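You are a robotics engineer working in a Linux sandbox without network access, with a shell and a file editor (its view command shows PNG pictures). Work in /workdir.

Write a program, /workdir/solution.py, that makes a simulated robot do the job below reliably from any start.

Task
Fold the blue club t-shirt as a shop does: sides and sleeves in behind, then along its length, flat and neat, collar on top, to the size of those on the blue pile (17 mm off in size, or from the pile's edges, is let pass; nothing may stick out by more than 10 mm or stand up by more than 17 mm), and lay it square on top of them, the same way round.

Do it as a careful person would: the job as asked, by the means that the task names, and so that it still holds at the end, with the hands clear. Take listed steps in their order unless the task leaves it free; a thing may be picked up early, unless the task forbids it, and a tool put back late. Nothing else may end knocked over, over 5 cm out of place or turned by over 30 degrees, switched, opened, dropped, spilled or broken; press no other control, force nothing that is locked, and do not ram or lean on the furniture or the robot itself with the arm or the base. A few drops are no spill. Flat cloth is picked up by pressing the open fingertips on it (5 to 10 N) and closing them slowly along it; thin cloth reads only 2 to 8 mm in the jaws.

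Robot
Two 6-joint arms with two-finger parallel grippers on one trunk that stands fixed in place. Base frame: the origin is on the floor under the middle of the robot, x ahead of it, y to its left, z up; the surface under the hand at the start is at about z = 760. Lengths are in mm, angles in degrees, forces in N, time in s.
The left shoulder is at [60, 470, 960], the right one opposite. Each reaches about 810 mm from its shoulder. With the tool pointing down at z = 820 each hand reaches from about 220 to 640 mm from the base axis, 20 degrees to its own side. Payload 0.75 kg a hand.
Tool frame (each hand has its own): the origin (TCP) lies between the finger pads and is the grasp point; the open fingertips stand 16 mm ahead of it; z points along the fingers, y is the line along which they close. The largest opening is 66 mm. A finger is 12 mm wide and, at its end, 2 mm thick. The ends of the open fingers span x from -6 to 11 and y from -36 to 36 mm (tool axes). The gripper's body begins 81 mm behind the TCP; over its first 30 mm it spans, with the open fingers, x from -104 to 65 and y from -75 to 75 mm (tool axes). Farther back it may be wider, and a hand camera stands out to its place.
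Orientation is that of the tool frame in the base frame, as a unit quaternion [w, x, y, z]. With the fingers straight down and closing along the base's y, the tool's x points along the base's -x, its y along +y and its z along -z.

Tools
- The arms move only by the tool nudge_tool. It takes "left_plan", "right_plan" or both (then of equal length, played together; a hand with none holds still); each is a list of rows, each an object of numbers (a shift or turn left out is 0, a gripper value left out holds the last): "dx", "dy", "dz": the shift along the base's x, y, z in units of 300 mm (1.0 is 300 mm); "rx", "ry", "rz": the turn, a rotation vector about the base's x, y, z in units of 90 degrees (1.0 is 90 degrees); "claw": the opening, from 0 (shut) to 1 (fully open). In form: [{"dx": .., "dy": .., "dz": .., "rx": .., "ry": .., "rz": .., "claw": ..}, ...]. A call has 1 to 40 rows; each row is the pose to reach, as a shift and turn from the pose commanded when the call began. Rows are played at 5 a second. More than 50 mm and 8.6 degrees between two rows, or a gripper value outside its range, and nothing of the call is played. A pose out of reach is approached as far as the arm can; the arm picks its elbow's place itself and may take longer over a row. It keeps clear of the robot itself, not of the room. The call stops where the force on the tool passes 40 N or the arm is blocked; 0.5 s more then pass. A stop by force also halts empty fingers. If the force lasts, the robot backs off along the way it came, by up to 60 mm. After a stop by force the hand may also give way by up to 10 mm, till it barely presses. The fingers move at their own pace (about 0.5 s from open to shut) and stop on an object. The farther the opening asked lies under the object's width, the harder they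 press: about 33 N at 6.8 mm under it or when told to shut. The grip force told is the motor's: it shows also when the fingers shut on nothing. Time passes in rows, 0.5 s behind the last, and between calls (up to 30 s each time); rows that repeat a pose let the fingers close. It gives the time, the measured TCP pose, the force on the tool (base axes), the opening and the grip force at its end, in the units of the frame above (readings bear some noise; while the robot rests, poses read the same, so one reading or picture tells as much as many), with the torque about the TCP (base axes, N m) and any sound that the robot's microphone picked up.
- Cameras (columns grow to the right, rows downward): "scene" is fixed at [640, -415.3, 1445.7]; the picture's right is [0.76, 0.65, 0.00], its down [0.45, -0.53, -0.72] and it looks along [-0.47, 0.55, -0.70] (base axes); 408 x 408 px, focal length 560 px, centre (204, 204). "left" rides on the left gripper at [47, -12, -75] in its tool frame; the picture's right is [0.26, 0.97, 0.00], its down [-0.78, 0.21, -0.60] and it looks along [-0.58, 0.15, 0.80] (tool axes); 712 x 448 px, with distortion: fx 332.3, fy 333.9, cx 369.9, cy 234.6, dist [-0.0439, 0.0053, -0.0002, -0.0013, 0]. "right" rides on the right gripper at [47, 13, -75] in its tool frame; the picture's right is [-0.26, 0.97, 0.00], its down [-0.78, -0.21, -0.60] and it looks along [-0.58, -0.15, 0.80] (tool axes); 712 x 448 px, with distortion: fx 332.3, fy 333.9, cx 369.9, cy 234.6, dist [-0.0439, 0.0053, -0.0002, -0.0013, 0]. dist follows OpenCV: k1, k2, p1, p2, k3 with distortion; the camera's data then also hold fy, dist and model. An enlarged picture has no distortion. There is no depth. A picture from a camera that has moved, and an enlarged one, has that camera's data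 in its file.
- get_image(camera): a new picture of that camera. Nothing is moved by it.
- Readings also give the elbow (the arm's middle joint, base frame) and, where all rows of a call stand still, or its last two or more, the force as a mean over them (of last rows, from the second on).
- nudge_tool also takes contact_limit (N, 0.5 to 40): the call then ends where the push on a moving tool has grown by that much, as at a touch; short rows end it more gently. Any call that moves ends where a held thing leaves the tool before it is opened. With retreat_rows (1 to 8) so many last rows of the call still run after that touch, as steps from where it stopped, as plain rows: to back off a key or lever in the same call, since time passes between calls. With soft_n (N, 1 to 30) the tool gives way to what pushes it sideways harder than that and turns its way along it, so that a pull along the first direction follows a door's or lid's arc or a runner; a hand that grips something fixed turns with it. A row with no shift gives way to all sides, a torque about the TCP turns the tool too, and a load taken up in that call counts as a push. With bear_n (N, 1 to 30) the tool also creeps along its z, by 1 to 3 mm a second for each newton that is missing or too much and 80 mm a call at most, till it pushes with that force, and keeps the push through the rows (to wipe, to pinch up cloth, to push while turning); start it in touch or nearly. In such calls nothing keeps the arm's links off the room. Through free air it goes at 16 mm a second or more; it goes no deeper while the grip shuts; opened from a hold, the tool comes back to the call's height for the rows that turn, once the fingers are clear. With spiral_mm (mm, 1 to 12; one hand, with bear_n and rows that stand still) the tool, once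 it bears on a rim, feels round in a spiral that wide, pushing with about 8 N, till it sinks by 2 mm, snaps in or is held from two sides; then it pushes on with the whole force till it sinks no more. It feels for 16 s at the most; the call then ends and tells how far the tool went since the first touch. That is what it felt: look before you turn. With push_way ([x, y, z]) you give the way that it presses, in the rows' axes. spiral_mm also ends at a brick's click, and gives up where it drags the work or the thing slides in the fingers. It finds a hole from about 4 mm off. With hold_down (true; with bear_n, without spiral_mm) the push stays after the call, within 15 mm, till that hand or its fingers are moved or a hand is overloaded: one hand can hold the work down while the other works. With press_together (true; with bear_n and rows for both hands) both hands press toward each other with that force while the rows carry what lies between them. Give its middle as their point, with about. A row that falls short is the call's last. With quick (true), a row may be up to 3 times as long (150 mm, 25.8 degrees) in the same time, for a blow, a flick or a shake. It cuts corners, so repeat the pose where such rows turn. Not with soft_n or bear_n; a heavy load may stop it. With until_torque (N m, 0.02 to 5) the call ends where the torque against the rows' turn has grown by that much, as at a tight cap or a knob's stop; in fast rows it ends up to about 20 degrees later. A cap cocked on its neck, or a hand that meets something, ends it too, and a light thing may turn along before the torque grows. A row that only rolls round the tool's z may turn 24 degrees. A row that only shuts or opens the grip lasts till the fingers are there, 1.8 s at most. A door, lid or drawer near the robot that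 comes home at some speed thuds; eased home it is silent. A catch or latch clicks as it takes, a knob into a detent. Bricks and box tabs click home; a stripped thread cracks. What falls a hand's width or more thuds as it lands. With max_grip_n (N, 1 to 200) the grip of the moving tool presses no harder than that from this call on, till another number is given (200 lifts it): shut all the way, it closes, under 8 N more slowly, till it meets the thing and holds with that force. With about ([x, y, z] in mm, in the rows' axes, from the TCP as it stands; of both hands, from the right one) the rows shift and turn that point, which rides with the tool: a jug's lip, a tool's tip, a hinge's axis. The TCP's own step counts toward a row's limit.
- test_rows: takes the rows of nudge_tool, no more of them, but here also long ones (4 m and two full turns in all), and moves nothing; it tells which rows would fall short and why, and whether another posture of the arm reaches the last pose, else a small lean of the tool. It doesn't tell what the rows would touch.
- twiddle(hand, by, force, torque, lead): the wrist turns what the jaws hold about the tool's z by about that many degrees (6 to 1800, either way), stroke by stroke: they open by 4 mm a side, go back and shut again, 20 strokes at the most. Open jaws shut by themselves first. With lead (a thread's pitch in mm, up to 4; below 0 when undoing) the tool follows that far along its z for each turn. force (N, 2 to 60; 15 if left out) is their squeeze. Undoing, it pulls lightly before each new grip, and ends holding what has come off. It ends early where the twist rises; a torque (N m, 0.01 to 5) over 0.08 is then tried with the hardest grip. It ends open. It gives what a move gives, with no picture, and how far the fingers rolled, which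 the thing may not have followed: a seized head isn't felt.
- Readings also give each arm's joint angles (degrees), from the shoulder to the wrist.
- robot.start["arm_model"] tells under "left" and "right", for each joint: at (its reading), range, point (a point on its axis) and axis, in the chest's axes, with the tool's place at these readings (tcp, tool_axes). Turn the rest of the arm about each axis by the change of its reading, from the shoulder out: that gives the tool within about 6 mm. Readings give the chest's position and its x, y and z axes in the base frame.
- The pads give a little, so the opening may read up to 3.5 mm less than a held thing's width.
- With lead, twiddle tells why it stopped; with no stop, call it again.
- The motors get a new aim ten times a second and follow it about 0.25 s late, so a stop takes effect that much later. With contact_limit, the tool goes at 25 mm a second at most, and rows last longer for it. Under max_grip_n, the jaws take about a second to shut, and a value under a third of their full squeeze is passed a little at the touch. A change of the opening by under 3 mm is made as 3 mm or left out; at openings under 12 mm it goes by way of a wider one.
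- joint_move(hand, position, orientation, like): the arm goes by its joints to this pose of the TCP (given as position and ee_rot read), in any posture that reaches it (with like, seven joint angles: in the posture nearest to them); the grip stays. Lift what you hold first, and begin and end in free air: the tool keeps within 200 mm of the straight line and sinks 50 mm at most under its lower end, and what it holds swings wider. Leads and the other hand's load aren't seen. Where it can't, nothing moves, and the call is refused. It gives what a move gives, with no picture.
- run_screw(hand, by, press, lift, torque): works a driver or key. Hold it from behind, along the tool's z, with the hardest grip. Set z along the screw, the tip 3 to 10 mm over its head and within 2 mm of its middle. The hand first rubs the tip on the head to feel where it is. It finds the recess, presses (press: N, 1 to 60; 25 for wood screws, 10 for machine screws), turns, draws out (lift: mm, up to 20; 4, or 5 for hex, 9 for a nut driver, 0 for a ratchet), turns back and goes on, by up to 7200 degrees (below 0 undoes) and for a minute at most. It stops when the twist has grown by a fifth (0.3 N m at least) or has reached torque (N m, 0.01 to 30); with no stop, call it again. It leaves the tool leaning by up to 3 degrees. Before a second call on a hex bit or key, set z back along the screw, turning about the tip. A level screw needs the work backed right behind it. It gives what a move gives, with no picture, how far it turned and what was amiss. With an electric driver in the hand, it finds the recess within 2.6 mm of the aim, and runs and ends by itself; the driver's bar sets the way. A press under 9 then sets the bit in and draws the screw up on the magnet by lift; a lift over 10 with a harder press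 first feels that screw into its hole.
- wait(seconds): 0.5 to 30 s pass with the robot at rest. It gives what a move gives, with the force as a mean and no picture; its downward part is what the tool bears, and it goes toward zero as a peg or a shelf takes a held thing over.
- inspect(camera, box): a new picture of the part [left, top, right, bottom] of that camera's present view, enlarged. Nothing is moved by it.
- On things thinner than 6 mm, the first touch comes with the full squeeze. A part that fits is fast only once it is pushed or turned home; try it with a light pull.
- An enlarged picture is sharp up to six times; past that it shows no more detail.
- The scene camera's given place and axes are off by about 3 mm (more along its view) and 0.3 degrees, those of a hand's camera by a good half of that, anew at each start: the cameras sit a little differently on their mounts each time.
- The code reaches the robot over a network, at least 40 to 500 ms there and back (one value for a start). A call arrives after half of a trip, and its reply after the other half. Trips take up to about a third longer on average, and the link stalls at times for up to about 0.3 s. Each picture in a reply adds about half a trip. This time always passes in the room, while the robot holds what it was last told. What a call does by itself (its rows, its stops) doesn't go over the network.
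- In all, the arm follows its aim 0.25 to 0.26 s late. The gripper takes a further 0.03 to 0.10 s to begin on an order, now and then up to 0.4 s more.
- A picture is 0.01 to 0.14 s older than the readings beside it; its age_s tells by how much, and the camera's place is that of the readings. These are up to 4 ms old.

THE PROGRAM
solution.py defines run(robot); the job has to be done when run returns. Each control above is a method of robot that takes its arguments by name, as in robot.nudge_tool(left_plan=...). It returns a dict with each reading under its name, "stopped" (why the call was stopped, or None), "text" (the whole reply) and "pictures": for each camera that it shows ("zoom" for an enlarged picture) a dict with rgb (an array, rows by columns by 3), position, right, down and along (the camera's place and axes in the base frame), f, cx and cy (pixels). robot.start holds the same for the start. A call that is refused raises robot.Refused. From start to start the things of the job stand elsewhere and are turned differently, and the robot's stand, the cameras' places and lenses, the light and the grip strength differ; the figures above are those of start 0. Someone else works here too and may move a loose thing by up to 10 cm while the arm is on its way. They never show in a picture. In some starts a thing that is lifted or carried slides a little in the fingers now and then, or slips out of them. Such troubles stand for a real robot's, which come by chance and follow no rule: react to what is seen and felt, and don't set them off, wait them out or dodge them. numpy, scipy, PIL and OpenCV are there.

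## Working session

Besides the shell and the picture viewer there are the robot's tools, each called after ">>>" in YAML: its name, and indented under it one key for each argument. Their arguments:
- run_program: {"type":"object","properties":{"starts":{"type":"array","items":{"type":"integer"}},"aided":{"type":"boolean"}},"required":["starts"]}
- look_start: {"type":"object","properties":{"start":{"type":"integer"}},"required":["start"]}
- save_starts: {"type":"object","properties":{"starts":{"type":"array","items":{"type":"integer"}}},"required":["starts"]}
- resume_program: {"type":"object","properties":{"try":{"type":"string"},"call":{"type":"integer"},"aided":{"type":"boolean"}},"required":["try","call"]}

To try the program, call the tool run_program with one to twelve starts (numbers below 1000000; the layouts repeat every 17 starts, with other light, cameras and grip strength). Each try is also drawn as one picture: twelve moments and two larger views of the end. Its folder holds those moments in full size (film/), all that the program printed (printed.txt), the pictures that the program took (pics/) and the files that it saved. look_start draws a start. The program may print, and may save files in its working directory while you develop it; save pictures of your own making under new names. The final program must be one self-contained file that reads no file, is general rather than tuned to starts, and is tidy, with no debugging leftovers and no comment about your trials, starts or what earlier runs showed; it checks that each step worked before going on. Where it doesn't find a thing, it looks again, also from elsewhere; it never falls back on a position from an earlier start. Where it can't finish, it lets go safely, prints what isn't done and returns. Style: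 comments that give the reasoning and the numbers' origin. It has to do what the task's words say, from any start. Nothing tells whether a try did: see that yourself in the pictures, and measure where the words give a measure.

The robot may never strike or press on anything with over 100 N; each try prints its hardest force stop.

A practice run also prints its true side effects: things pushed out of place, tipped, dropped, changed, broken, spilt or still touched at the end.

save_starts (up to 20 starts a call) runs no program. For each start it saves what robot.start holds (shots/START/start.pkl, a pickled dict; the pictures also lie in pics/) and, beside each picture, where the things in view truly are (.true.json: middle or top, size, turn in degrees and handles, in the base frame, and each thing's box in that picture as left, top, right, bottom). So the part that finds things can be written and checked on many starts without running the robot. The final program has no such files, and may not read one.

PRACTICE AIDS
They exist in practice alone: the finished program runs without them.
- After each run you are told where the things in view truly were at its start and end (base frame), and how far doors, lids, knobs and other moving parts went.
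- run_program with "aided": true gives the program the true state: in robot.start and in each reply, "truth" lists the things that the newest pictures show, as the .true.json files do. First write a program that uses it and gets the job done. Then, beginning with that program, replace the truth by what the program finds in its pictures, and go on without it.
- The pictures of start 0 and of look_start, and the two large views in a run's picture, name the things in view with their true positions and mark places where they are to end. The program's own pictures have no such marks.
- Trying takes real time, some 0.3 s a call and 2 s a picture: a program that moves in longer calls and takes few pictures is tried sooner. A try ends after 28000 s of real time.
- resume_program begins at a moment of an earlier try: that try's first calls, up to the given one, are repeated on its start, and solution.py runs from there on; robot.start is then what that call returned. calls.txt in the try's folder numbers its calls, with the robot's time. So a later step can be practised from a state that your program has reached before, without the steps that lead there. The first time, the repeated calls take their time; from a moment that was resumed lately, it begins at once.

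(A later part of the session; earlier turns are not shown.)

```bash
cd /workdir && cat src/e_cloth.py
```

```text
# ---------------------------------------------------------------- handling cloth

# Hand poses (x, y, height, facing, lean) whose pictures together show the whole work place,
# and those that show the pile's side of the table.
OVER_SHIRT = {"left": (325, 195, 420, -60, 0), "right": (350, -445, 435, 105, -12)}
OVER_PILE = {"left": (290, 400, 420, -15, -4), "right": (374, -300, 400, 10, -8)}
LEAST_AREA = 18000.0   # mm2; even folded, the shirt covers more than twice that


def outlook(places, ahead=0.0):
    return {hand: Pose(at((x + ahead, y), height), tool_axes(facing, lean), JAWS)
            for hand, (x, y, height, facing, lean) in places.items()}


def both(opening):
    return dict.fromkeys(HANDS, opening)


class Bench:
    """The table with the pile on it, and the plain moves of work with cloth."""

    def __init__(self, robot):
        self.rig = Rig(robot)
        self.edge = self.pile = self.sight = None
        self.loaded = False   # whether the shirt has been let go on the pile

    def look_round(self):
        """Map the table, and find its edge, the pile and the shirt."""
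        rig, pictures = self.rig, self.rig.robot.start["pictures"]
        views = [View(pictures["scene"], "scene")] + [rig.view(hand, pictures[hand]) for hand in HANDS]
        for places in (OVER_PILE, OVER_SHIRT):
            rig.go(outlook(places))
            views += [rig.look(hand) for hand in HANDS]
        rig.map = TableMap(views)
        for hand, view in zip(HANDS, views[-2:]):
            rig.arms[hand].note(view)
        self.edge = table_edge(views)
        self.set_pile(find_pile(views[-4:]))
        if self.pile is None:
            self.see_pile()
        self.survey()

    def set_pile(self, frame):
        self.pile = frame
        for arm in self.rig.arms.values():
            arm.pile = frame

    def look(self, hands):
        """Pictures from these hands; what they show of the cover for the first time extends the map."""
        views = [self.rig.look(hand) for hand in hands]
        for view in views:
            if view.located:
                self.rig.map.add(view, only_new=True)
        return views

    def see_pile(self):
        """Find the pile afresh from above: where it was last seen, or before the left arm; then to either side."""
        last, left = self.pile, self.rig.arms["left"]
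        middle = np.array([self.edge + 230, 300.0]) if last is None else last.origin
        for aside in (0, 110, -110):
            views = []
            for turn in (40, -40):
                self.rig.go({"left": left.gaze(at(middle + (0, aside), PILE_TOP), turn, -15, 420)})
                views += self.look(["left"])
            dump_views('pile%d' % _LOG['calls'], views, pile=last and (last.origin, last.angle))  #D
            frame = find_loaded_pile(views, last) if self.loaded else find_pile(views)
            print('DBG pile', frame and pose_of(frame), pile_truth())  #D
            if frame is not None and (last is None or abs(wrap(frame.angle - last.angle)) < 45):
                return self.set_pile(frame)
        raise Trouble("the pile is not in view")

    def survey(self, height=6.0):
        """Look from above at the shirt, whose widest part is so high; if little of it shows, from elsewhere too."""
        views = []
        for poses in (outlook(OVER_SHIRT, 0.9 * max(0.0, self.edge - 240)), outlook(OVER_PILE)):
            self.rig.go(poses)
            views += self.look(HANDS)
            self.sight = Sight(views, self.pile, height)
            if self.sight.area > LEAST_AREA:
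                break

    def stances(self, grips, spin=0.0, most=MOST_TURN, height=0.0):
        """Poses for pinches (for each hand a spot, and the way that the ridge is to run) after which the
        wrists can still turn by `spin`; None if they are out of reach."""
        if any(spot is None for spot, _ in grips.values()):
            return None
        turns = (-MOST_TURN - min(spin, 0), most - max(spin, 0))
        return self.rig.stances({hand: (at(spot, height), ridge, turns) for hand, (spot, ridge) in grips.items()})

    def take(self, choose, openings, least=0.3, height=1.5):
        """Pinch the cloth at the poses that `choose` picks from the sight; a miss is followed by a fresh look."""
        for miss in range(3):
            poses = choose()
            if poses is None:
                raise Trouble("the cloth is out of reach")
            if self.pinch(poses, openings, height - 2 * miss):
                if all(least < self.rig.arms[hand].opening < 22 for hand in poses):
                    return
                self.let_go(openings)
            self.survey(self.sight.height)
        raise Trouble("the fingers got no hold of the cloth")

    def pinch(self, poses, openings, height):
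        """Shut the fingers on the table at these poses, unless a look from close by shows the shirt moved."""
        rig = self.rig
        rig.go({**outlook(OVER_PILE), **{hand: pose.shifted(UP * 75, JAWS) for hand, pose in poses.items()}})
        if not all([self.sight.agrees(rig.look(hand), self.pile, pose.tip) for hand, pose in poses.items()]):
            print('DBG moved')  #D
            return False
        rig.go({hand: pose.shifted(UP * (height + 26), openings[hand]) for hand, pose in poses.items()})
        for above in (20.0, 0.0):
            rig.settle({hand: pose.tip + UP * (height + above) for hand, pose in poses.items()}, tries=1)
        rig.grip(dict.fromkeys(poses, 0.0))
        print('DBG pinch', {h: (rig.pose(h).tip - p.tip, rig.arms[h].opening, round(p.facing()), round(np.degrees(np.arccos(min(1, -p.axes[2, 2]))))) for h, p in poses.items()})  #D
        return True

    def check_hold(self, hands):
        for hand in hands:
            if self.rig.arms[hand].opening < 0.2:   # empty jaws read 0, two layers of cloth about 2
                raise Trouble("the cloth has slipped from the %s hand" % hand)

    def let_go(self, openings):
        self.rig.grip(openings)
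        self.rig.go({hand: self.rig.pose(hand).shifted(UP * 90) for hand in openings})

    def park(self):
        """Take the hands up and clear of the work."""
        try:
            self.rig.go(outlook(OVER_PILE))
        except Trouble:
            for hand, pose in outlook(OVER_PILE).items():
                self.rig.swing(hand, pose)

    def put_down(self):
        """After a mishap: let go. If the shirt hangs, one hand first lowers it onto the free part of the table."""
        rig = self.rig
        hanging = [hand for hand in HANDS if 0.2 <= rig.arms[hand].opening < 22 and rig.pose(hand).tip[2] > TABLE_Z + 100]
        carrier = hanging[-1] if hanging else None
        with suppress(Trouble):
            self.let_go({hand: 40.0 for hand in HANDS if hand != carrier})
            if carrier:
                rig.go({**outlook(OVER_PILE), carrier: rig.pose(carrier)})
                spot = (self.edge + 150, -100.0 if carrier == "left" else -220.0)
                rig.go(*({carrier: rig.arms[carrier].upright(at(spot, height))} for height in (380, 35)))
        if carrier:
            with suppress(Trouble):
                self.let_go({carrier: 40.0})

    def lay_line(self):
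        """Hang the shirt from the right hand and lay it in a line to the right: its farthest corner comes to lie free."""
        rig, start, end = self.rig, np.array([self.edge + 150, 15.0]), np.array([self.edge + 170, -505.0])
        lifted = rig.pose("right").shifted(UP * 100)
        rig.go({"right": lifted}, {"right": Pose(at(start, 540), tool_axes(5))}, stay=3)
        self.check_hold(["right"])
        rig.go(*({"right": Pose(tip, tool_axes(5))} for tip in (at(start, 510), at(end + unit(start - end) * 60, 30), at(end, 18))))
        self.let_go({"right": 30.0})
        self.survey()


class Hold:
    """The shirt in both hands. Moves are given in a frame that goes with the shirt, and the wrists turn with it.

    A place is (frame, d, n, height); each of the last three is one number, or one for each hand.
    """

    def __init__(self, bench, frame):
        self.bench, self.rig, self.angle = bench, bench.rig, frame.angle
        poses = [self.rig.pose(hand) for hand in HANDS]
        self.d, self.n = frame.local([pose.tip for pose in poses]).T
        self.axes = [pose.axes for pose in poses]
        straights = [bearing(pose.tip - self.rig.arms[hand].shoulder) for hand, pose in zip(HANDS, poses)]
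        self.facings = [straight + wrap(pose.facing() - straight) for straight, pose in zip(straights, poses)]

    def grips(self, frame, *place):
        """For each hand: the hand's name, its arm, where its fingertips are, and its turn."""
        for hand, facing, d, n, height in zip(HANDS, self.facings, *(np.broadcast_to(value, 2) for value in place)):
            arm, tip = self.rig.arms[hand], at(frame((d, n)), height)
            turn = facing + wrap(frame.angle - self.angle) - bearing(tip - arm.shoulder)
            yield hand, arm, tip, np.clip(turn, -MOST_TURN, MOST_TURN)

    def poses(self, *place):
        return {hand: arm.upright(tip, None, turn) for hand, arm, tip, turn in self.grips(*place)}

    def cupped(self, frame, d, n, height, share):
        """Poses in which the hands lean as they did at the pinch; by `share` of it they cup what hangs from them."""
        slack, yaw, roll, tilt = np.array([20, 15, 25, 20]) * share
        poses = {}
        for (hand, _, tip, _), axes, side in zip(self.grips(frame, d, n + (slack / 2, -slack / 2), height), self.axes, (1, -1)):
            axes = rot(UP * np.radians(wrap(frame.angle - self.angle) + side * yaw)) @ axes
            poses[hand] = Pose(tip, tipped(tipped(axes, frame.angle + 90 * side, roll), frame.angle + 180, tilt))
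        return poses

    def move(self, *places, **options):
        self.rig.go(*(self.poses(*place) for place in places), linked=True, **options)
        self.bench.check_hold(HANDS)

    def lower(self, *places, step=18.0):
        """The same, slowly, and ending just at the last place with the fingertips level if they can be."""
        last = self.rig.stances({hand: (tip, bearing(tip - arm.shoulder) + turn, np.clip((turn - 30, turn + 30), -MOST_TURN, MOST_TURN))
                                 for hand, arm, tip, turn in self.grips(*places[-1])}) or self.poses(*places[-1])
        self.rig.go(*(self.poses(*place) for place in places[:-1]), last, linked=True, step=step)
        self.rig.settle({hand: pose.tip for hand, pose in last.items()}, 2.5, 1)
        print('DBG lowered', {h: (self.rig.pose(h).tip - p.tip, self.rig.arms[h].opening, round(p.facing()), round(np.degrees(np.arccos(min(1, -p.axes[2, 2]))))) for h, p in last.items()})  #D
        self.bench.check_hold(HANDS)
```

```bash
cd /workdir && cat src/f_fold.py
```

```text
# ---------------------------------------------------------------- spreading and folding

HALF_WIDTH = 92.0
PACKET_LENGTH = 222.0
HEM_PINCH, SHOULDER = np.array([12.0, 149.0]), np.array([361.0, 158.0])
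DOWN_SLEEVE = unit(SLEEVE_TIP - SHIRT[4])
SHOULDER_BITE = 60.0
HEM_GAP = 40.0
LAST_ROUND = 3000.0


class Folder(Bench):
    """Spreads the shirt and folds it on the table."""

    lines = 0   # how often it has been laid in a line

    def late(self):
        return self.rig.clock > LAST_ROUND

    def left_bound(self):
        """The y up to which the shirt and the left hand may go without touching the pile."""
        return min(self.pile(PILE_OUTLINE)[:, 1].min() - 55, 60.0)

    def line_out(self, pick):
        """Lay the shirt in a line to the right, from the first tip that `pick` names and the right hand reaches."""
        def choose():
            return next(filter(None, (self.stances({"right": (spot, bearing(out))}) for spot, out in pick())), None)

        self.take(choose, {"right": 42.0})
        self.lay_line()
        self.lines += 1
        snapshot(self, 'line', state=False)  #D

    def line_ends(self):
        return self.stances({hand: (spot, bearing(out)) for hand, (spot, out) in zip(HANDS, self.sight.ends())})

    def diagonal(self):
        """A shirt that was laid by both sleeves has its hem flat and far: the poses that take the hem's
        left corner, or the side as near to it as the arm reaches, and the right sleeve. Else None."""
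        lie = Lie(self.sight, cut(SHIRT, (200, 0), (1, 0)))
        print('DBG T', round(lie.misfit, 1), round(lie.frame.angle))  #D
        if lie.misfit > 4.5 or abs(wrap(lie.frame.angle - 180)) > 30:
            return None
        tip, out = self.sight.tip(heading(-110))
        spots = (lie.frame((d, -HEM_PINCH[1] + 4)) for d in np.arange(HEM_PINCH[0], 150, 8))
        return next(filter(None, (self.stances({"left": (spot, -40), "right": (tip, bearing(out))}, 40) for spot in spots)), None)

    def open_out(self, choose):
        """Take the shirt by two far tips and lay it toward the robot: a sleeve comes to lie flat on the far side."""
        self.take(choose, both(36.0))
        left, right = (self.rig.pose(hand).tip[:2] for hand in HANDS)
        lying, laid = Frame(left, bearing(right - left)), Frame((max(self.edge + 20, 270.0), self.left_bound()), -90)
        hold = Hold(self, lying)
        d = hold.d
        hold.move((lying, d, 0, 70), (laid, d, 365, 370), stay=3)
        hold.move((laid, d, 365, 345), (laid, d, 30, 32), (laid, d, 0, 20), step=30)
        self.let_go(both(30.0))
        self.survey()
        snapshot(self, 'open')  #D

    def hem_spot(self, frame, side, radius):
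        """Where to pinch the hem's corner on this side; None if it isn't within `radius` of its place."""
        corner = np.array([0, SHIRT_SIDE])
        found = self.sight.corner(frame(corner * (1, side)), unit((-1, side)) @ frame.axes, radius)
        return None if found is None else found + ((HEM_PINCH - corner) * (1, side)) @ frame.axes

    def far_side(self):
        """The lie of a far side that is flat, with its hem on the left, and the poses that take it; else None."""
        lie, side = flat_side(self.sight) or (None, 0)
        if side == 1 and abs(wrap(lie.frame.angle + 90)) < 75:
            frame = lie.frame
            poses = self.stances({"left": (self.hem_spot(frame, 1, 120), frame.angle),
                                  "right": (frame(SHOULDER + DOWN_SLEEVE * SHOULDER_BITE / 2), frame.angle + bearing(DOWN_SLEEVE) - 90)}, wrap(-90 - frame.angle))
            return poses and (lie, poses)
        return None

    def turn_over(self):
        """Hang the shirt by the hem's corner and the shoulder of its far side and lay it toward the robot.

        If it comes to lie on its face, that side is folded over at once, and True is returned.
        """
        lies = []

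        def choose():
            lie, poses = self.far_side() or (None, None)
            lies.append(lie)
            return poses

        openings = {"left": 34.0, "right": SHOULDER_BITE}
        self.take(choose, openings)
        lying, fold = lies[-1].frame, lies[-1].front
        laid = Frame((max(self.edge + 117, 390.0), 5.0) if fold else (max(self.edge + 140, 400.0), min(self.left_bound(), 40.0)), -90)
        hold = Hold(self, lying)
        d = HEM_PINCH[0] + np.array([0, min(SHOULDER[0] - HEM_PINCH[0] + 3, np.ptp(hold.d) + 40)])
        print('DBG side hold', hold.d, hold.n, d)  #D
        middle = Frame((lying((0, SHIRT_SIDE)) + laid((0, 215))) / 2, -90 + wrap(lying.angle + 90) / 2)
        drop = np.array([0, 24])
        hold.move((lying, hold.d, hold.n - drop, 60), (middle, d, 0, 250 + drop), (laid, d, (215, 270), 405 + drop), stay=3)
        lay = (laid, d, (215, 270), 385 + drop), (laid, d, 185, 288 + drop), (laid, d, -70, 65 + drop)
        if fold:
            hold.move(*lay, (laid, d, (-122, -140), (40, 55)), step=25)
            hold.lower(*((laid, d, n, height) for n, height in (((-92, -88), (42, 62)), ((-68, -35), (32, 50)), ((-54, 0), (20, 34)), ((-50, -4), (10, 13)))))
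            dbg_hang(self, 'over', at(laid((200, 0)), 30), 240)  #D
        else:
            hold.move(*lay, (laid, d, -135 - drop, 20), step=25)
        self.let_go(openings)
        self.survey()
        snapshot(self, 'turn')  #D
        return fold

    def near_fold(self, frame):
        """How far from the shirt's middle the near fold lies, at the hem and at the sleeve's tip, and how crooked it is."""
        ds = np.arange(20.0, 380, 10)
        widths = np.array([self.sight.reach(frame((d, -HALF_WIDTH)), -frame.axes[1], 45) + HALF_WIDTH for d in ds])
        line = np.polyfit(ds, widths, 1)
        return np.polyval(line, (HEM_PINCH[0], SLEEVE_TIP[0])), np.abs(widths - np.polyval(line, ds)).max()

    def half_folded(self):
        """The lie of the shirt on its face with a neat near fold; None if it lies otherwise."""
        lie = Lie(self.sight, cut(SHIRT, (0, -70), (0, -1)))
        widths, crooked = self.near_fold(lie.frame)
        print('DBG half', round(lie.misfit, 1), lie.front, lie.frame.origin, round(lie.frame.angle), widths, round(crooked))  #D
        neat = lie.misfit < 4.3 and np.abs(widths - (82, 88)).max() < 20 and crooked < 12
        return lie if neat and not lie.front else None

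    def loose_tips(self):
        """The tip that stands off from the line last held, as hanging from that one unrolls the rest; then others."""
        sight = self.sight
        (left, _), (right, _) = sight.ends()
        way = across(unit(left - right))
        off = (sight.points - left) @ way
        return [sight.tip(way * np.sign(off.max() + off.min()))] + self.right_tips()

    def right_tips(self):
        return [self.sight.tip(heading(way), 18) for way in (-90, -135, 180)]

    def sleeve_tips(self):
        """The tip of a sleeve that lies flat, if there is one."""
        lie, side = flat_side(self.sight) or (None, 0)
        return [(lie.frame((SLEEVE_TIP - (3, 14)) * (1, side)), np.array([0, side]) @ lie.frame.axes)] if lie else []

    def take_off(self):
        """Lay the shirt from the pile on the table again, by what hangs down onto the table or else by its middle."""
        spots = iter(self.pile([(40, -40), (-30, -40), (0, 20)]))

        def choose():
            spot = next(spots)
            return self.stances({"right": (spot, bearing(spot - self.rig.arms["right"].shoulder[:2]))}, height=PILE_TOP)

        if self.sight.area > LEAST_AREA / 2:
            self.line_out(self.right_tips)
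        else:
            self.take(choose, {"right": 42.0}, height=4.0)
            self.lay_line()
        self.loaded = False
        snapshot(self, 'off', state=False)  #D
        self.see_pile()
        self.survey()

    def open_up(self):
        """From any heap: lay it in a line, in another from that line's free end, and then flat by both ends."""
        if self.loaded or self.sight.area < LEAST_AREA:
            self.take_off()
        if self.sleeve_tips():
            self.line_out(lambda: self.sleeve_tips() + self.right_tips())
        else:
            self.line_out(self.loose_tips if self.lines else self.right_tips)
            self.line_out(lambda: self.sight.ends())
        self.open_out(self.line_ends)

    def fold_near(self):
        """Work the shirt on, by what lies flat of it, till it lies face down with its near side folded in."""
        for _ in range(7):
            if self.late():
                break
            if self.far_side():
                if self.turn_over() and self.half_folded():
                    return
            elif self.diagonal():
                self.open_out(self.diagonal)
            else:
                self.open_up()
        raise Trouble("the shirt has not come to lie flat")

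    def fold_far(self):
        """Roll the far side over, low, by the hem's corner and the sleeve's tip, till the strip is as wide as the pile."""
        frames = []

        def choose():
            lie = self.half_folded()
            if lie is None:
                raise Trouble("the near fold has come undone")
            frame = lie.frame
            frames.append(frame)
            tip = self.sight.corner(frame(SLEEVE_TIP), unit((0.2, 1)) @ frame.axes, 32)
            return self.stances({"left": (self.hem_spot(frame, 1, 32), frame.angle),
                                 "right": (None if tip is None else tip + (-5, -8) @ frame.axes, frame.angle)})

        self.take(choose, both(32.0))
        frame = frames[-1]
        hold = Hold(self, frame)
        d, fold = hold.d + (-1, 4), np.array([162, 170]) - self.near_fold(frame)[0] + (14, 19)
        print('DBG far', 'hold', hold.d, hold.n, 'fold', fold)  #D
        flap = hold.n - fold
        hold.lower(*((frame, d, fold + flap * share, height) for share, height in
                     ((0.9, (20, 30)), (0.45, (36, 65)), (0, (42, 78)), (-0.55, (32, 58)), (-1, (10, 19)))))
        self.let_go(both(32.0))
        self.survey(8.0)
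        snapshot(self, 'strip')  #D

    def sides(self, frame, ds):
        """The n of the folded shirt's two sides at each d: the right one, then the left one."""
        return np.array([[side * (self.sight.reach(frame((d, side * 85)), frame.axes[1] * side, 50) + 85) for side in (-1, 1)] for d in ds])

    def end(self, frame, d, way, ns):
        """The d of the folded shirt's end near `d` at each n; `way` is 1 toward the collar, else -1."""
        return np.array([d + way * self.sight.reach(frame((d, n)), frame.axes[0] * way, 55) for n in ns])

    def centred(self, frame, ds):
        """The frame moved onto the line midway between the sides."""
        slope, offset = np.polyfit(ds, self.sides(frame, ds).mean(1), 1)
        return Frame(frame((0, offset)), frame.angle + np.degrees(slope))

    def strip(self):
        """The frame of the shirt with both sides folded in, from the middle of its hem; its collar is on the right."""
        frame = Lie(self.sight, between(86, -86), whole=True).frame
        frame = frame if abs(wrap(frame.angle + 90)) < 90 else Frame(frame((SHIRT_LENGTH - 10, 0)), frame.angle + 180)
        ds = np.arange(20, 381, 20)
        frame = self.centred(frame, ds)
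        sides, ns = self.sides(frame, ds), np.arange(-60, 61, 10)
        print('DBG strip', frame.origin, round(frame.angle), 'widths', np.ptp(sides, axis=1)[::3], 'hem', self.end(frame, 0, -1, ns)[::3], 'collar', self.end(frame, 410, 1, np.arange(-75, 76, 15)))  #D
        if np.abs(sides).max() > 103 or np.abs(sides[ds > 200]).min() < 70:
            raise Trouble("the sides are not folded in straight")
        return frame

    def fold_hem(self):
        """Lift the hem, draw the strip toward the middle of the table by it, and lay the hem on the shoulders."""
        frames = []

        def choose():
            frame = self.strip()
            frames.append(frame)
            ns = self.sides(frame, (15, 25, 35)).mean(0) + (14, -14)
            return self.stances({hand: (frame((d + 12, n)), frame.angle + 90) for hand, d, n in zip(HANDS, self.end(frame, 0, -1, ns), ns)})

        self.take(choose, both(34.0), 1.2)
        lying, ns, ds = frames[-1], np.arange(-75.0, 76, 5), np.arange(320.0, 385, 4)
        ends = self.end(lying, 410, 1, ns)
        shoulders, top = np.vstack([np.c_[ends, ns]] + [np.c_[ds, side] for side in self.sides(lying, ds).T]), ends.mean()
        hold = Hold(self, lying)
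        # The pinch that lies farther in has less cloth below it; both must pull alike, or the strip swerves.
        n, ahead = hold.n + (-2, 2), hold.d - hold.d.mean()
        # The packet is to lie as far to the right as the left hand can bring the hem.
        reach = lying([(top - HEM_GAP - by, n[0]) for by in range(300)]) - self.rig.arms["left"].shoulder[:2]
        drawn = np.argmax((np.linalg.norm(reach, axis=1) < 718) & (reach[:, 1] > -675))
        laid = Frame(lying((-drawn, 0)), lying.angle)
        print('DBG hem', 'hold', hold.d, hold.n, 'laid', laid.origin, laid.angle, 'top', top)  #D
        hold.move((lying, hold.d, n, 45), (lying, ahead - 25, n, 120), (laid, 92 + 0.7 * ahead, n, 190 - 0.7 * ahead), step=22, stay=1)
        hold.move(*((laid, d, n, height - 0.7 * ahead) for d, height in ((125, 178), (200, 150), (280, 110))), step=22)
        views = self.look(HANDS)
        dump_views('hemmid', views, laid=(laid.origin, laid.angle), edge=self.edge, shoulders=shoulders)  #D
        laid, _ = follow(laid, shoulders, views, 5.0, np.mgrid[-45:46:1.5, -45:46:3].reshape(2, -1).T)
        land = top - HEM_GAP - ahead / 2
        hold.lower((laid, land - 25, n, 60), (laid, land, n, 22), step=22)
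        self.let_go(both(34.0))
        self.survey(8.0)
        snapshot(self, 'packet')  #D

    def packet(self):
        """The frame of the folded shirt, from the middle of its fold toward the collar, and its length."""
        box = mirrored([(0, 90), (PACKET_LENGTH - 10, 90)])
        frame = Lie(self.sight, box, whole=True).frame
        frame = Frame(frame(box.mean(0)), -90 + wrap(2 * (frame.angle + 90)) / 2)
        ds, ns = np.arange(-80, 71, 10), np.arange(-60, 61, 10)
        frame = self.centred(frame, ds)
        fold, collar, sides = self.end(frame, -110, -1, ns), self.end(frame, 110, 1, ns), self.sides(frame, ds)
        print('DBG packet', frame.origin, round(frame.angle), 'width', np.ptp(sides, axis=1)[::3], 'fold', fold[::3], 'collar', collar)  #D
        length = collar.max() - fold.mean()
        if not 215 < length < 246 or np.abs(sides).max() > 105:
            raise Trouble("the folded shirt is not of the pile's size")
        return Frame(frame((fold.mean(), 0)), frame.angle), length
```

```bash
cd /workdir && cat src/g_pile.py src/h_stack.py; cat mk.sh exp.py
```

```text
# ---------------------------------------------------------------- the pile

SHARPEST = 0.24   # degrees a millimetre: two fingertips steer the pile round a radius of 240 mm


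def pushed(poses, face, length, turn):
    """Where piles (rows of x, y, angle) get by an arc; `face` is the push's way from the collar's, in degrees."""
    way = np.radians(poses[..., 2] + face + turn / 2)
    return poses + np.stack(np.broadcast_arrays(length * np.cos(way), length * np.sin(way), turn), -1)


def points_of(poses, points):
    """Points of the pile for each of many poses: an array of poses by points by x and y."""
    cos, sin = (f(np.radians(poses[:, 2:])) for f in (np.cos, np.sin))
    d, n = np.asarray(points, float).T
    return np.stack([poses[:, :1] + d * cos - n * sin, poses[:, 1:2] + d * sin + n * cos], -1)


def pose_of(frame):
    return np.r_[frame.origin, wrap(frame.angle)]


class Mover(Folder):
    """Slides the pile to where both hands reach it, and back."""

    home = None   # the pile's x, y and angle before the first push

    def push(self, face, length, turn):
        """Push the pile along an arc with both open fingertips, low on one of its sides."""
        rig, start = self.rig, pose_of(self.pile)
        half = (PILE_WIDTH if face % 180 else PILE_LENGTH) / 2 + 8

        def place(share, gap):
            pile = pushed(start, face, length * share, turn * share)
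            return pile[:2] - heading(pile[2] + face) * (half + gap), pile[2] + face

        # Pushing toward its own shoulder the hand goes backward, as the wrist can't roll that far.
        turns = [wrap(way - bearing(spot - rig.arms["left"].shoulder[:2])) for spot, way in (place(share, 0) for share in (0, 0.5, 1))]
        backward = np.abs(turns).max() > 125
        # The tips must meet the lower shirt, or the upper one slides on it. Pushing outward, the soft arm sags.
        lowest = max(3.0, 5 + 5 * heading(turns[1])[0])

        def behind(share, gap, height):
            spot, way = place(share, gap)
            return {"left": Pose(at(spot, height), tool_axes(way + 180 * backward, -20 if backward else 20), JAWS)}

        def low():
            """The height for the hand's present tilt, after a look at the cover."""
            located = rig.look("left").located
            print('DBG low', located, rig.pose("left").tip, round(lowest, 1), round(33 * rig.pose("left").axes[2, 1], 1))  #D
            return lowest + JAWS / 2 * abs(rig.pose("left").axes[2, 1])

        done = 0.0
        self.set_pile(None)   # it is no obstacle now
        with suppress(Trouble):   # if the push is stopped, the next look at the pile tells how far it has got
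            rig.go(behind(0, 35, 120), behind(0, 35, 55))
            low()
            rig.go(behind(0, 35, 24), step=12)
            height = low()
            rig.settle({"left": behind(0, 28, height + 1)["left"].tip}, 2, 1)
            for part in np.array_split(np.linspace(0, 1, 2 + int(length / 20)), 1 + int(length / 80)):
                rig.go(*(behind(share, 0, height) for share in part), step=8, fine=True)
                height, done = low(), part[-1]
        end = pushed(start, face, length * done, turn * done)
        print('DBG pushed', face, length, turn, end, 'done', done)  #D
        self.set_pile(Frame(end[:2], end[2]))
        back = np.r_[-heading(end[2] + face), 0.0]
        rig.go(*({"left": rig.pose("left").shifted(back * away + UP * up)} for away, up in ((22, 8), (35, 120))))
        self.see_pile()

    def next_push(self, miss, right_bound, faces):
        """The first of the one or two pushes that leave the least `miss` (mm, for rows of poses). The pile is
        kept on the table, left of `right_bound`, and no farther out than it stood, where other things lie."""
        box = mirrored([(-111, 92), (111, 92)])
        farthest = points_of(self.home[None], box)[..., 0].max() + 10

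        def trespass(poses):
            x, y = points_of(poses, box).T
            return 5 * np.max([self.edge + 8 - x.min(0), x.max(0) - farthest, right_bound - y.min(0), 0 * x[0]], 0)

        legs = np.array([(face, length, length * SHARPEST * steer) for face in faces
                         for length in np.arange(0, 310, 10.0) for steer in np.linspace(-1, 1, 9 if length else 1)])
        effort = 0.02 * legs[:, 1] + 0.05 * np.abs(legs[:, 2]) + 9 * (legs[:, 1] > 0)
        first = pushed(pose_of(self.pile), *legs.T)
        costs = np.where(legs[:, 1] > 0, effort + trespass(first), np.inf)
        for i in np.flatnonzero(legs[:, 1] > 0):
            ends = pushed(first[i], *legs.T)
            costs[i] += np.min(effort + miss(ends) + trespass(ends))
        return legs[np.argmin(costs)]

    def fetch_pile(self):
        """Bring the pile within the right hand's reach, about square to the robot and clear of the shirt."""
        shoulder, shirt = self.rig.arms["right"].shoulder[:2], self.sight.points[:, 1].max()

        def miss(poses, slack=0.0):
            far = 0.8 * (np.linalg.norm(points_of(poses, [(112, -80)])[:, 0] - shoulder, axis=1) - 740)
            near = 255 - points_of(poses, mirrored([(-140, 78)]))[..., 0].min(1)
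            askew = 2 * (np.abs(wrap(poses[:, 2] - 3)) - 5)
            return np.maximum(np.array([far, near, askew]) - slack, 0).sum(0)

        self.see_pile()
        if self.home is None:
            self.home = pose_of(self.pile)
        for pushes in range(6):
            if miss(pose_of(self.pile)[None], 26.0)[0] <= 0:
                return
            if pushes < 5:
                self.push(*self.next_push(miss, shirt + 30, SIDES))
        raise Trouble("the pile could not be brought within reach")

    def bring_home(self):
        """Slide the pile back to where it stood; it is not pushed at its collar, where the shirt would ruck up."""
        def miss(poses):
            return np.linalg.norm(poses[:, :2] - self.home[:2], axis=1) + 1.2 * np.abs(wrap(poses[:, 2] - self.home[2]))

        for pushes in range(7):
            if self.home is None or miss(pose_of(self.pile)[None])[0] <= 26 + 2 * pushes:
                return
            if pushes < 6:
                try:
                    self.push(*self.next_push(miss, -100.0, (0, 90, 270)))
                except Trouble:
                    self.park()
                    self.see_pile()
        raise Trouble("the pile could not be slid back")

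# ---------------------------------------------------------------- onto the pile

# The pile's shirts reach so far from their middle toward the collar, the left, the fold and the right (mm).
PILE_REACH = np.array([114.0, 94.0, 114.0, 94.0])
SHIRT_THICKNESS = PILE_TOP / 2
# A picture that shows none of what is sought may also end in an empty array or a fit that fails.
MISHAPS = (Trouble, ValueError, IndexError, cv2.error)


class Stacker(Mover):
    """Lays the folded shirt on the pile, and checks it there."""

    def stack(self):
        """Hang the packet by the corners of its fold and lay it on the pile, toward the robot, with the collar trailing."""
        packets = []

        def choose():
            frame, length = self.packet()
            packets.append((frame, length))
            ns = self.sides(frame, (25, 35, 45)).mean(0) + (18, -18)
            ds = [np.median(self.end(frame, 0, -1, n * np.linspace(0.55, 1, 7))) + 17 for n in ns]
            print('DBG spots', ns, np.array(ds))  #D
            return self.stances({hand: (frame((d, n)), frame.angle + 90) for hand, d, n in zip(HANDS, ds, ns)},
                                wrap(self.pile.angle + 180 - frame.angle) + 35, 90)

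        def carry(*places, **options):
            self.rig.go(*(hold.cupped(frame, d, n, height, cup) for frame, d, height, cup in places), linked=True, **options)
            self.check_hold(HANDS)

        self.packet()
        self.fetch_pile()
        self.survey(8.0)
        snapshot(self, 'ready')  #D
        self.take(choose, both(46.0), 1.0, 1.0)
        lying, length = packets[-1]
        hold = Hold(self, lying)
        # The pinch that lies farther in has less cloth below it: that hand stays lower, and nearer the collar.
        n, ahead, free = hold.n + (-2, 2), hold.d - hold.d.mean(), length - 8
        print('DBG flip hold', hold.d, hold.n, 'length', length)  #D
        # The frame of the landing: from the fingertips' last place, away from the collar.
        laid = Frame(self.pile((35 - length / 2, 0)), self.pile.angle + 180)
        middle = Frame((lying((0.3 * free, 0)) + laid((-free, 0))) / 2, lying.angle + wrap(laid.angle - lying.angle) / 2)
        high = PILE_TOP + free + 20 - ahead
        carry((lying, hold.d, 45, 0), (lying, 0.17 * free + 0.7 * ahead, 0.6 * free - 0.7 * ahead, 0), (lying, 0.28 * free, 0.9 * free - ahead, 0),
              (lying, 0.3 * free, high, 0), (middle, 0, high, 1), (laid, 5 - free, high - 4, 1), step=22, stay=2)
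        dbg_hang(self, 'hang')  #D
        way = [(laid, (free + 10) * (on - 1) - ahead * on, PILE_TOP + (free - ahead) * up + 14, cup)
               for on, up, cup in ((0.15, 0.89, 1), (0.38, 0.72, 1), (0.62, 0.48, 1), (0.85, 0.2, 0.5), (1.0, 0.0, 0))]
        carry(*way, step=18)
        self.rig.settle({hand: pose.tip for hand, pose in hold.cupped(*way[-1][:2], n, *way[-1][2:]).items()}, 2.5, 1)
        print('DBG landed', {h: (self.pile.local(self.rig.pose(h).tip), self.rig.pose(h).tip[2] - 802, self.rig.pose(h).axes[:, 2], round(self.rig.pose(h).facing())) for h in HANDS})  #D
        dbg_hang(self, 'landed', at(self.pile((-60, 0)), 60), 150)  #D
        self.loaded = True
        self.rig.grip(both(16.0))
        self.rig.go(*({hand: self.rig.pose(hand).shifted(np.r_[laid.axes[0] * out, up], 30.0) for hand in HANDS}
                      for out, up in ((6, 16), (14, 32), (20, 90))), step=14, fine=True)

    def examine(self):
        """The shirt on the pile, seen twice from above and from both sides."""
        rig, pile, left = self.rig, self.pile, self.rig.arms["left"]
        park, views = outlook(OVER_PILE)["right"], []
        for turn in (-125, 0):
            rig.go({"left": left.gaze(at(pile.origin, PILE_TOP + 25), turn, -26, 400), "right": park})
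            views += self.look(["left"])
        low = at((self.edge + 130, min(pile.origin[1] - 300, -60)), 40)
        low = Pose(low, tool_axes(bearing(pile.origin - low[:2]), 38), JAWS)
        rig.go({"left": Pose(at(pile((0, 270)), 230), tool_axes(pile.angle - 100, 15), JAWS), "right": low.shifted(UP * 150, JAWS)})
        views += self.look(HANDS)
        rig.go({"right": low})
        views += self.look(["right"])
        rig.go({"right": low.shifted(UP * 150, JAWS)}, {"right": park})
        exam_report(self, views)  #D
        return Stacked(views, pile)

    def nudge(self, way, along, start, end):
        """Push the shirt on the pile in by one edge, from `start` to `end`; `way` points out of that edge."""
        rig, pile, out = self.rig, self.pile, heading(way)
        straight = bearing(pile(out * end) - rig.arms["left"].shoulder[:2])
        facing = straight + wrap(2 * (pile.angle + way - straight)) / 2

        def beside(far, above=0.0):
            return {"left": Pose(at(pile(out * (far + 7) + across(out) * along), PILE_TOP + 4 + above), tool_axes(facing), 56.0)}

        end -= 15   # the cloth gives by that much before it slides
        rig.go(beside(start + 18, 85))
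        rig.look("left")
        rig.go(beside(start + 16))
        rig.settle({"left": beside(start + 10)["left"].tip}, 1.5, 1)
        rig.go(beside(end), step=8, fine=True)
        rig.settle({"left": beside(end)["left"].tip}, 1.5, 1)
        print('DBG nudged', way, along, start, end, pile.local(rig.pose("left").tip), rig.pose("left").tip[2] - 760)  #D
        rig.go(beside(end + 14, 4), beside(start + 10, 85), fine=True)

    def square_up(self):
        """Check the shirt on the pile against the task's measures; where it lies off the middle, push it there."""
        # The pictures are good to some millimetres, which are kept in hand till time gets short.
        margin = 4.0 if self.rig.clock < 0.6 * LAST_ROUND else 0.0
        for nudges in range(3):
            seen = self.examine()
            if seen.askew is None or abs(seen.askew) > 20:
                raise Trouble("the shirt's print does not lie as the pile's does")
            if seen.height > SHIRT_THICKNESS + 21 - margin:
                raise Trouble("the shirt stands up by %.0f mm" % (seen.height - SHIRT_THICKNESS))
            over = seen.reach - PILE_REACH
            # How far each side is to go in. The collar can't be pushed: it would ruck up.
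            shifts = np.maximum((over - np.roll(over, 2)) / 2, over - 6) * (0, 1, 1, 1)
            side = np.argmax(shifts)
            if nudges == 2 or shifts[side] < 5:
                break
            way = SIDES[side]
            self.nudge(way, np.clip(seen.farthest(way), -55, 55) * (way != 180), seen.reach[side], seen.reach[side] - shifts[side])
        sizes = over[:2] + over[2:]
        if max(sizes.max(), over.max() + 1) > 19 - margin or min(sizes.min(), over.min()) < 1.5 * margin - 16:
            raise Trouble("the shirt's edges are off the pile's by %s mm" % over)
        if seen.tags.max() > 12 - margin or abs(seen.askew) > 12 - margin:
            raise Trouble("the shirt does not lie neat and square")

    def recover(self):
        """After a mishap: let go, take the hands away, and see where things are."""
        self.put_down()
        self.park()
        if not self.loaded:
            with suppress(Trouble):
                self.see_pile()
        self.survey()
        snapshot(self, 'trouble', state=False)  #D

    def work(self):
        """Do the steps in turn. Each begins by checking that the shirt lies as it needs it, so a step that has
        failed is tried once more; after that the shirt is spread again."""
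        steps = (self.open_up, self.fold_near, self.fold_far, self.fold_hem, self.stack, self.square_up)
        step, failed, upset = 0, None, False
        step = getattr(self, 'first', 0)  #D
        while step < len(steps):
            try:
                if upset:
                    self.recover()
                upset = False
                steps[step]()
                step += 1
            except MISHAPS as mishap:
                print("%s: %s" % (steps[step].__name__.replace("_", " "), mishap))
                dbg_trouble(mishap)  #D
                upset = True
                if step >= 2 and failed != step:
                    failed = step
                elif self.late():
                    raise
                else:
                    step, failed = int(step >= 2), None


def run(robot):
    job = Stacker(robot)
    try:
        job.look_round()
        job.work()
    except MISHAPS as mishap:
        print("Not done: the shirt does not lie folded on the pile as asked (%s)." % mishap)
        job.put_down()
    try:
        job.bring_home()
    except MISHAPS as mishap:
        print("Not done: the pile is not back in its place (%s)." % mishap)
    with suppress(Trouble):
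        job.park()
#!/bin/bash
# ./mk.sh [exp]: practice program (library + debugging aids + experiment);  ./mk.sh final: the clean program
cd /workdir
if [ "$1" = final ]; then cat src/[a-z]_*.py | grep -v '#D$' > solution.py
else cat src/[a-z]_*.py src/dbg.py xlib.py ${1:-exp.py} > solution.py; fi
python3 -c "import ast;ast.parse(open('/workdir/solution.py').read())"; date
LAST_ROUND=560
_late=Stacker.square_up
def square_up(self):
    global LAST_ROUND
    LAST_ROUND=5000
    try: _late(self)
    finally: LAST_ROUND=560
Stacker.square_up=square_up
_run=run
def run(robot):
    _LOG['model']={k:robot.start[k] for k in ('arm_model','chest position')}
    home=Stacker.bring_home
    def bh(self): home(self); self.look(['left']); shirt_report(self,'home')
    Stacker.bring_home=bh
    _run(Spy(robot))
```

```bash
cd /workdir && sed -n 178,245p src/b_view.py; sed -n 1,165p src/c_arm.py
```

```text
                if len(pairs):
                    ties.append((i, j, local_rays(views[i], pairs[:, 0]), local_rays(views[j], pairs[:, 1])))
                    links[[i, j]] += len(pairs)
        # Errors of the told poses as the robot's description gives them (mm, radians).
        slack = np.array([[3] * 3 + [0.005] * 3 if v.camera == "scene" else [7] * 3 + [0.07] * 3 for v in views])

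        now = np.array([np.r_[v.place - v.told_place, rotvec(v.axes @ v.told_axes.T)] for v in views])

        def poses(x):
            moves = now + x.reshape(-1, 6) * slack
            return [(v.told_place + d[:3], rot(d[3:]) @ v.told_axes) for v, d in zip(views, moves)]

        def misfit(x):
            cameras = poses(x)
            gaps = [(hit_table(*cameras[i], a) - hit_table(*cameras[j], b)).ravel() for i, j, a, b in ties]
            return np.concatenate([gap / np.sqrt(1 + np.abs(gap)) for gap in gaps] + [x + (now / slack).ravel()])

        for view, pose in zip(views, poses(least_squares(misfit, np.zeros(now.size), max_nfev=15).x)):
            view.place, view.axes = pose
        return links

    def add(self, view, only_new=False):
        pattern, seen, coarse = view.pattern()
        weight = seen / np.maximum(coarse, 1.0) ** 4
        if only_new:
            weight[self.weight > 0] *= 0.05
        self.sum += pattern * weight
        self.weight += weight

    def locate(self, view, search=30):
        """Correct a view's pose by the map; it keeps its predicted pose if too little pattern shows."""
        reference = self.sum / (self.weight + 1e-9)
        place, axes = view.place, view.axes
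        slack = np.array([6.0] * 3 + [0.03] * 3)
        for reach, tolerance in ((search, 4.0), (5, 1.5)):
            pattern, seen, _ = view.pattern()
            pairs = consistent(match_patches(pattern, seen, reference, self.weight > 0, reach), tolerance)
            if len(pairs) < 12:
                view.place, view.axes = place, axes
                return False
            rays = local_rays(view, pairs[:, 0])

            def misfit(x):
                d = x * slack
                return np.r_[(hit_table(place + d[:3], rot(d[3:]) @ axes, rays) - pairs[:, 1]).ravel(), x]

            fit = least_squares(misfit, np.zeros(6))
            view.place, view.axes = place + (fit.x * slack)[:3], rot((fit.x * slack)[3:]) @ axes
        view.located = True
        return True


def top_view(views, height=0.0):
    """One picture from above, each spot taken from the views that show it best."""
    total = np.zeros(GRID_SHAPE + (3,), np.float32)
    weights = np.zeros(GRID_SHAPE, np.float32)
    for view in views:
        colours, seen, coarse = view.from_above(height)
        inward = np.minimum(cv2.distanceTransform(seen.astype(np.uint8), cv2.DIST_L2, 3) / 15, 1)
        weight = inward ** 2 / np.maximum(coarse, 0.7) ** 6
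        total += colours * weight[..., None]
        weights += weight
    return (total / (weights[..., None] + 1e-12)).astype(np.uint8), weights > 0


# ---------------------------------------------------------------- arms

TIP = np.array([2.5, 0.0, 16.0])   # middle of the fingertips in the tool frame
JAWS = 66.0
# From the fingertips, in tool axes: the gripper's cross-shaped body; with it the open fingers and the wrist.
BODY = np.array([(x, side * y, z) for x, y in ((-106, 40), (-25, 75), (25, 75), (63, 40))
                 for side in (1, -1) for z in (-97.0, -135.0)])
HAND = np.vstack([BODY, [(x, y, 0) for x in (-9, 9) for y in (-36, 36)],
                  [(*heading(angle) * 52, -250) for angle in range(0, 360, 45)]])
WAYS = np.array([unit(np.r_[heading(angle), slope]) for angle in range(0, 360, 10) for slope in (-1, -0.4, 0, 0.4, 1)])
APART = 14.0      # the least gap between the hands; each may be some millimetres from where it is thought to be
MOST_TURN = 138.0   # of a hand from the way that its arm points; the wrist ends at 175, and leaning uses up some
# Friction holds the three big joints still while their aim is within this much of them.
PLAY = np.radians([0.27, 0.62, 0.55])
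UPPER_ARM_KINK = 11.3   # the line shoulder-elbow leans this much more than the shoulder joint reads


def tool_axes(facing, lean=0.0):
    """Fingers level on the table; the tool leans by `lean` degrees, its tips toward `facing`.

    The hand camera looks toward `facing` too, and the fingers close across it.
    """
    angles = np.stack(np.broadcast_arrays(facing, np.negative(lean)), -1)
    return Rotation.from_euler("ZY", angles, degrees=True).as_matrix() * (-1, 1, -1)


def tipped(axes, way, degrees):
    """Tool axes leaned so much, with the tips toward `way`."""
    turns = np.multiply.outer(np.radians(degrees), np.r_[-across(heading(way)), 0])
    return Rotation.from_rotvec(turns).as_matrix() @ axes


def gaps(left_tip, left_axes, right_tip, right_axes):
    """The gap between the hands for each pair from two stacks of tool axes, by the plane that parts them best."""
    left, right = (WAYS @ (tip[:, None] + axes @ HAND.T) for tip, axes in ((left_tip, left_axes), (right_tip, right_axes)))
    return (right.min(2) - left.max(2)[:, None]).max(2)


class Pose:
    """Where the fingertips truly are to be, with the tool's axes and the opening in mm."""

    def __init__(self, tip, axes, opening=None):
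        self.tip, self.axes, self.opening = np.array(tip, float), axes, opening

    def shifted(self, by, opening=None):
        return Pose(self.tip + by, self.axes, opening)

    def facing(self):
        """The way that a ridge of cloth between the jaws runs, in degrees."""
        return bearing(-across(self.axes[:2, 1]))

    def steps_to(self, other, step, turn):
        angle = np.degrees(norm(rotvec(other.axes @ self.axes.T)))
        return int(np.ceil(max(1, norm(other.tip - self.tip) / step, angle / turn)))

    def toward(self, other, share):
        turn = rot(rotvec(other.axes @ self.axes.T) * share)
        opening = other.opening
        if opening is not None and self.opening is not None:
            opening = self.opening + (opening - self.opening) * share
        return Pose(self.tip + (other.tip - self.tip) * share, turn @ self.axes, opening)


class Arm:
    """One arm's geometry, and the gap between its readings and the truth."""

    def __init__(self, name, start):
        self.name = name
        model = start["arm_model"][name]
        points = np.array(model["point"]) + start["chest position"]
        self.shoulder = points[1]
        self.upper, self.fore = norm(points[3] - points[1]), norm(points[5] - points[3])
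        self.hand = norm(np.array(model["tcp"]) + start["chest position"] - points[5])
        self.most_shoulder, self.most_bend = model["range"][1][1], model["range"][5][1]
        self.sightings = []
        self.moves = 0
        self.unsure = False                    # of the aim, after a move that has fallen short
        self.pile = None                       # the frame of the one thing that stands in the way
        self.read(start)
        self.aim = Pose(self.tcp, self.axes)   # the robot's aim, as a reading
        self.strain = np.zeros(3)              # where in its play each big joint rests
        self.offset = np.zeros(6)              # the usual gap from reading to aim, play apart
        self.rest = np.zeros(6)                # that gap after the last move

    def read(self, reply):
        w, x, y, z = reply[self.name + "_ee_rot"]
        self.tcp = np.array(reply[self.name + "_position"], float)
        self.axes = Rotation.from_quat([x, y, z, w]).as_matrix()
        self.opening = reply[self.name + "_grip_width"]
        self.joints = reply[self.name + "_joint angles"]

    def jacobian(self, tcp, axes):
        """How the tool moves and turns with each of the six joints, elbow up."""
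        wrist = tcp - axes[:, 2] * self.hand
        out = unit(wrist - self.shoulder)
        span = min(norm(wrist - self.shoulder), self.upper + self.fore - 0.1)
        pitch = unit([-out[1], out[0], 0.0])
        along = (self.upper ** 2 - self.fore ** 2 + span ** 2) / (2 * span)
        elbow = self.shoulder + out * along + np.cross(out, pitch) * np.sqrt(self.upper ** 2 - along ** 2)
        forearm = unit(wrist - elbow)
        bend = np.cross(forearm, axes[:, 2])
        bend = unit(bend * np.sign(bend @ pitch + 0.3 * norm(bend)) + 0.05 * pitch)
        points = np.array([self.shoulder, self.shoulder, elbow, wrist, wrist, wrist])
        directions = np.array([UP, pitch, pitch, forearm, bend, axes[:, 2]])
        return np.vstack([np.cross(directions, tcp - points).T, directions.T])

    def aims_for(self, readings, offset):
        """Aims that bring the tool to these readings: each joint is led on by its play."""
        aims, last = [], self.tcp - self.axes[:, 2] * self.hand
        for pose in readings:
            jacobian = self.jacobian(pose.tip, pose.axes)[:, :3]
            wrist = pose.tip - pose.axes[:, 2] * self.hand
            levers = jacobian[:3] + np.cross(jacobian[3:].T, wrist - pose.tip).T
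            turns = np.linalg.solve(levers.T @ levers + 10.0 ** 2 * np.eye(3), levers.T @ (wrist - last))
            moving = np.abs(turns) * np.linalg.norm(levers, axis=0) > 0.7
            self.strain = np.where(moving, PLAY * np.sign(turns), self.strain)
            lead = jacobian @ self.strain + offset
            aims.append(Pose(pose.tip + lead[:3], rot(lead[3:]) @ pose.axes, pose.opening))
            last = wrist
        return aims

    def likely_aim(self, stopped):
        """The robot's aim after a move that has ended early; a stop puts it back at the tool."""
        lead = (self.jacobian(self.tcp, self.axes)[:, :3] @ self.strain + self.offset) * (not stopped)
        return Pose(self.tcp + lead[:3], rot(lead[3:]) @ self.axes)

    def arrived(self, aim, offset, trust):
        """Learn from where a move has ended."""
        self.moves += 1
        self.aim = aim
        jacobian = self.jacobian(self.tcp, self.axes)
        gap = np.r_[aim.tip - self.tcp, rotvec(aim.axes @ self.axes.T)]
        self.offset = self.offset + trust * (gap - jacobian[:, :3] @ self.strain - self.offset)
        self.strain = np.clip(np.linalg.lstsq(jacobian, gap - offset, rcond=None)[0][:3], -PLAY, PLAY)
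        self.rest = gap - jacobian[:, :3] @ self.strain

    def carried(self, pose, shift):
        """The pose shifted a little by the big joints alone, so that the wrist's play stays out of it."""
        jacobian = self.jacobian(self.tcp, self.axes)[:, :3]
        levers = jacobian[:3] + np.cross(jacobian[3:].T, self.axes @ TIP).T
        turns = np.linalg.solve(levers.T @ levers + 30.0 ** 2 * np.eye(3), levers.T @ shift)
        return Pose(pose.tip + levers @ turns, rot(jacobian[3:] @ turns) @ pose.axes)

    def note(self, view):
        """Learn from a located picture how far the tool is from its reading."""
        turn = view.axes @ view.told_axes.T
        shift = view.place + turn @ (self.tcp - view.told_place) - self.tcp
        scale = np.array([2.0] * 3 + [0.012] * 3)   # how well a picture tells it (mm, radians)
        rows = self.jacobian(self.tcp, self.axes) / scale[:, None]
        self.sightings.append((self.tcp, self.moves, rows.T @ rows, rows.T @ (np.r_[shift, rotvec(turn)] / scale)))

    def error(self, tcp, axes):
        """Shift and turn from reading to truth, as joint offsets fitted to near and recent sightings."""
        if not self.sightings:
            return np.zeros(6)
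        places, moves, normals, sides = map(np.array, zip(*self.sightings[-40:]))
        weights = (0.5 + np.linalg.norm(places - tcp, axis=1) / 100 + 0.3 * np.minimum(self.moves - moves, 3)) ** -2
        offsets = np.linalg.solve(np.eye(6) / 0.04 ** 2 + np.tensordot(weights, normals, 1), weights @ sides)
        return self.jacobian(tcp, axes) @ offsets

    def truth_of(self, tcp, axes, opening=None):
        error = self.error(tcp, axes)
        axes = rot(error[3:]) @ axes
        return Pose(tcp + error[:3] + axes @ TIP, axes, opening)
```

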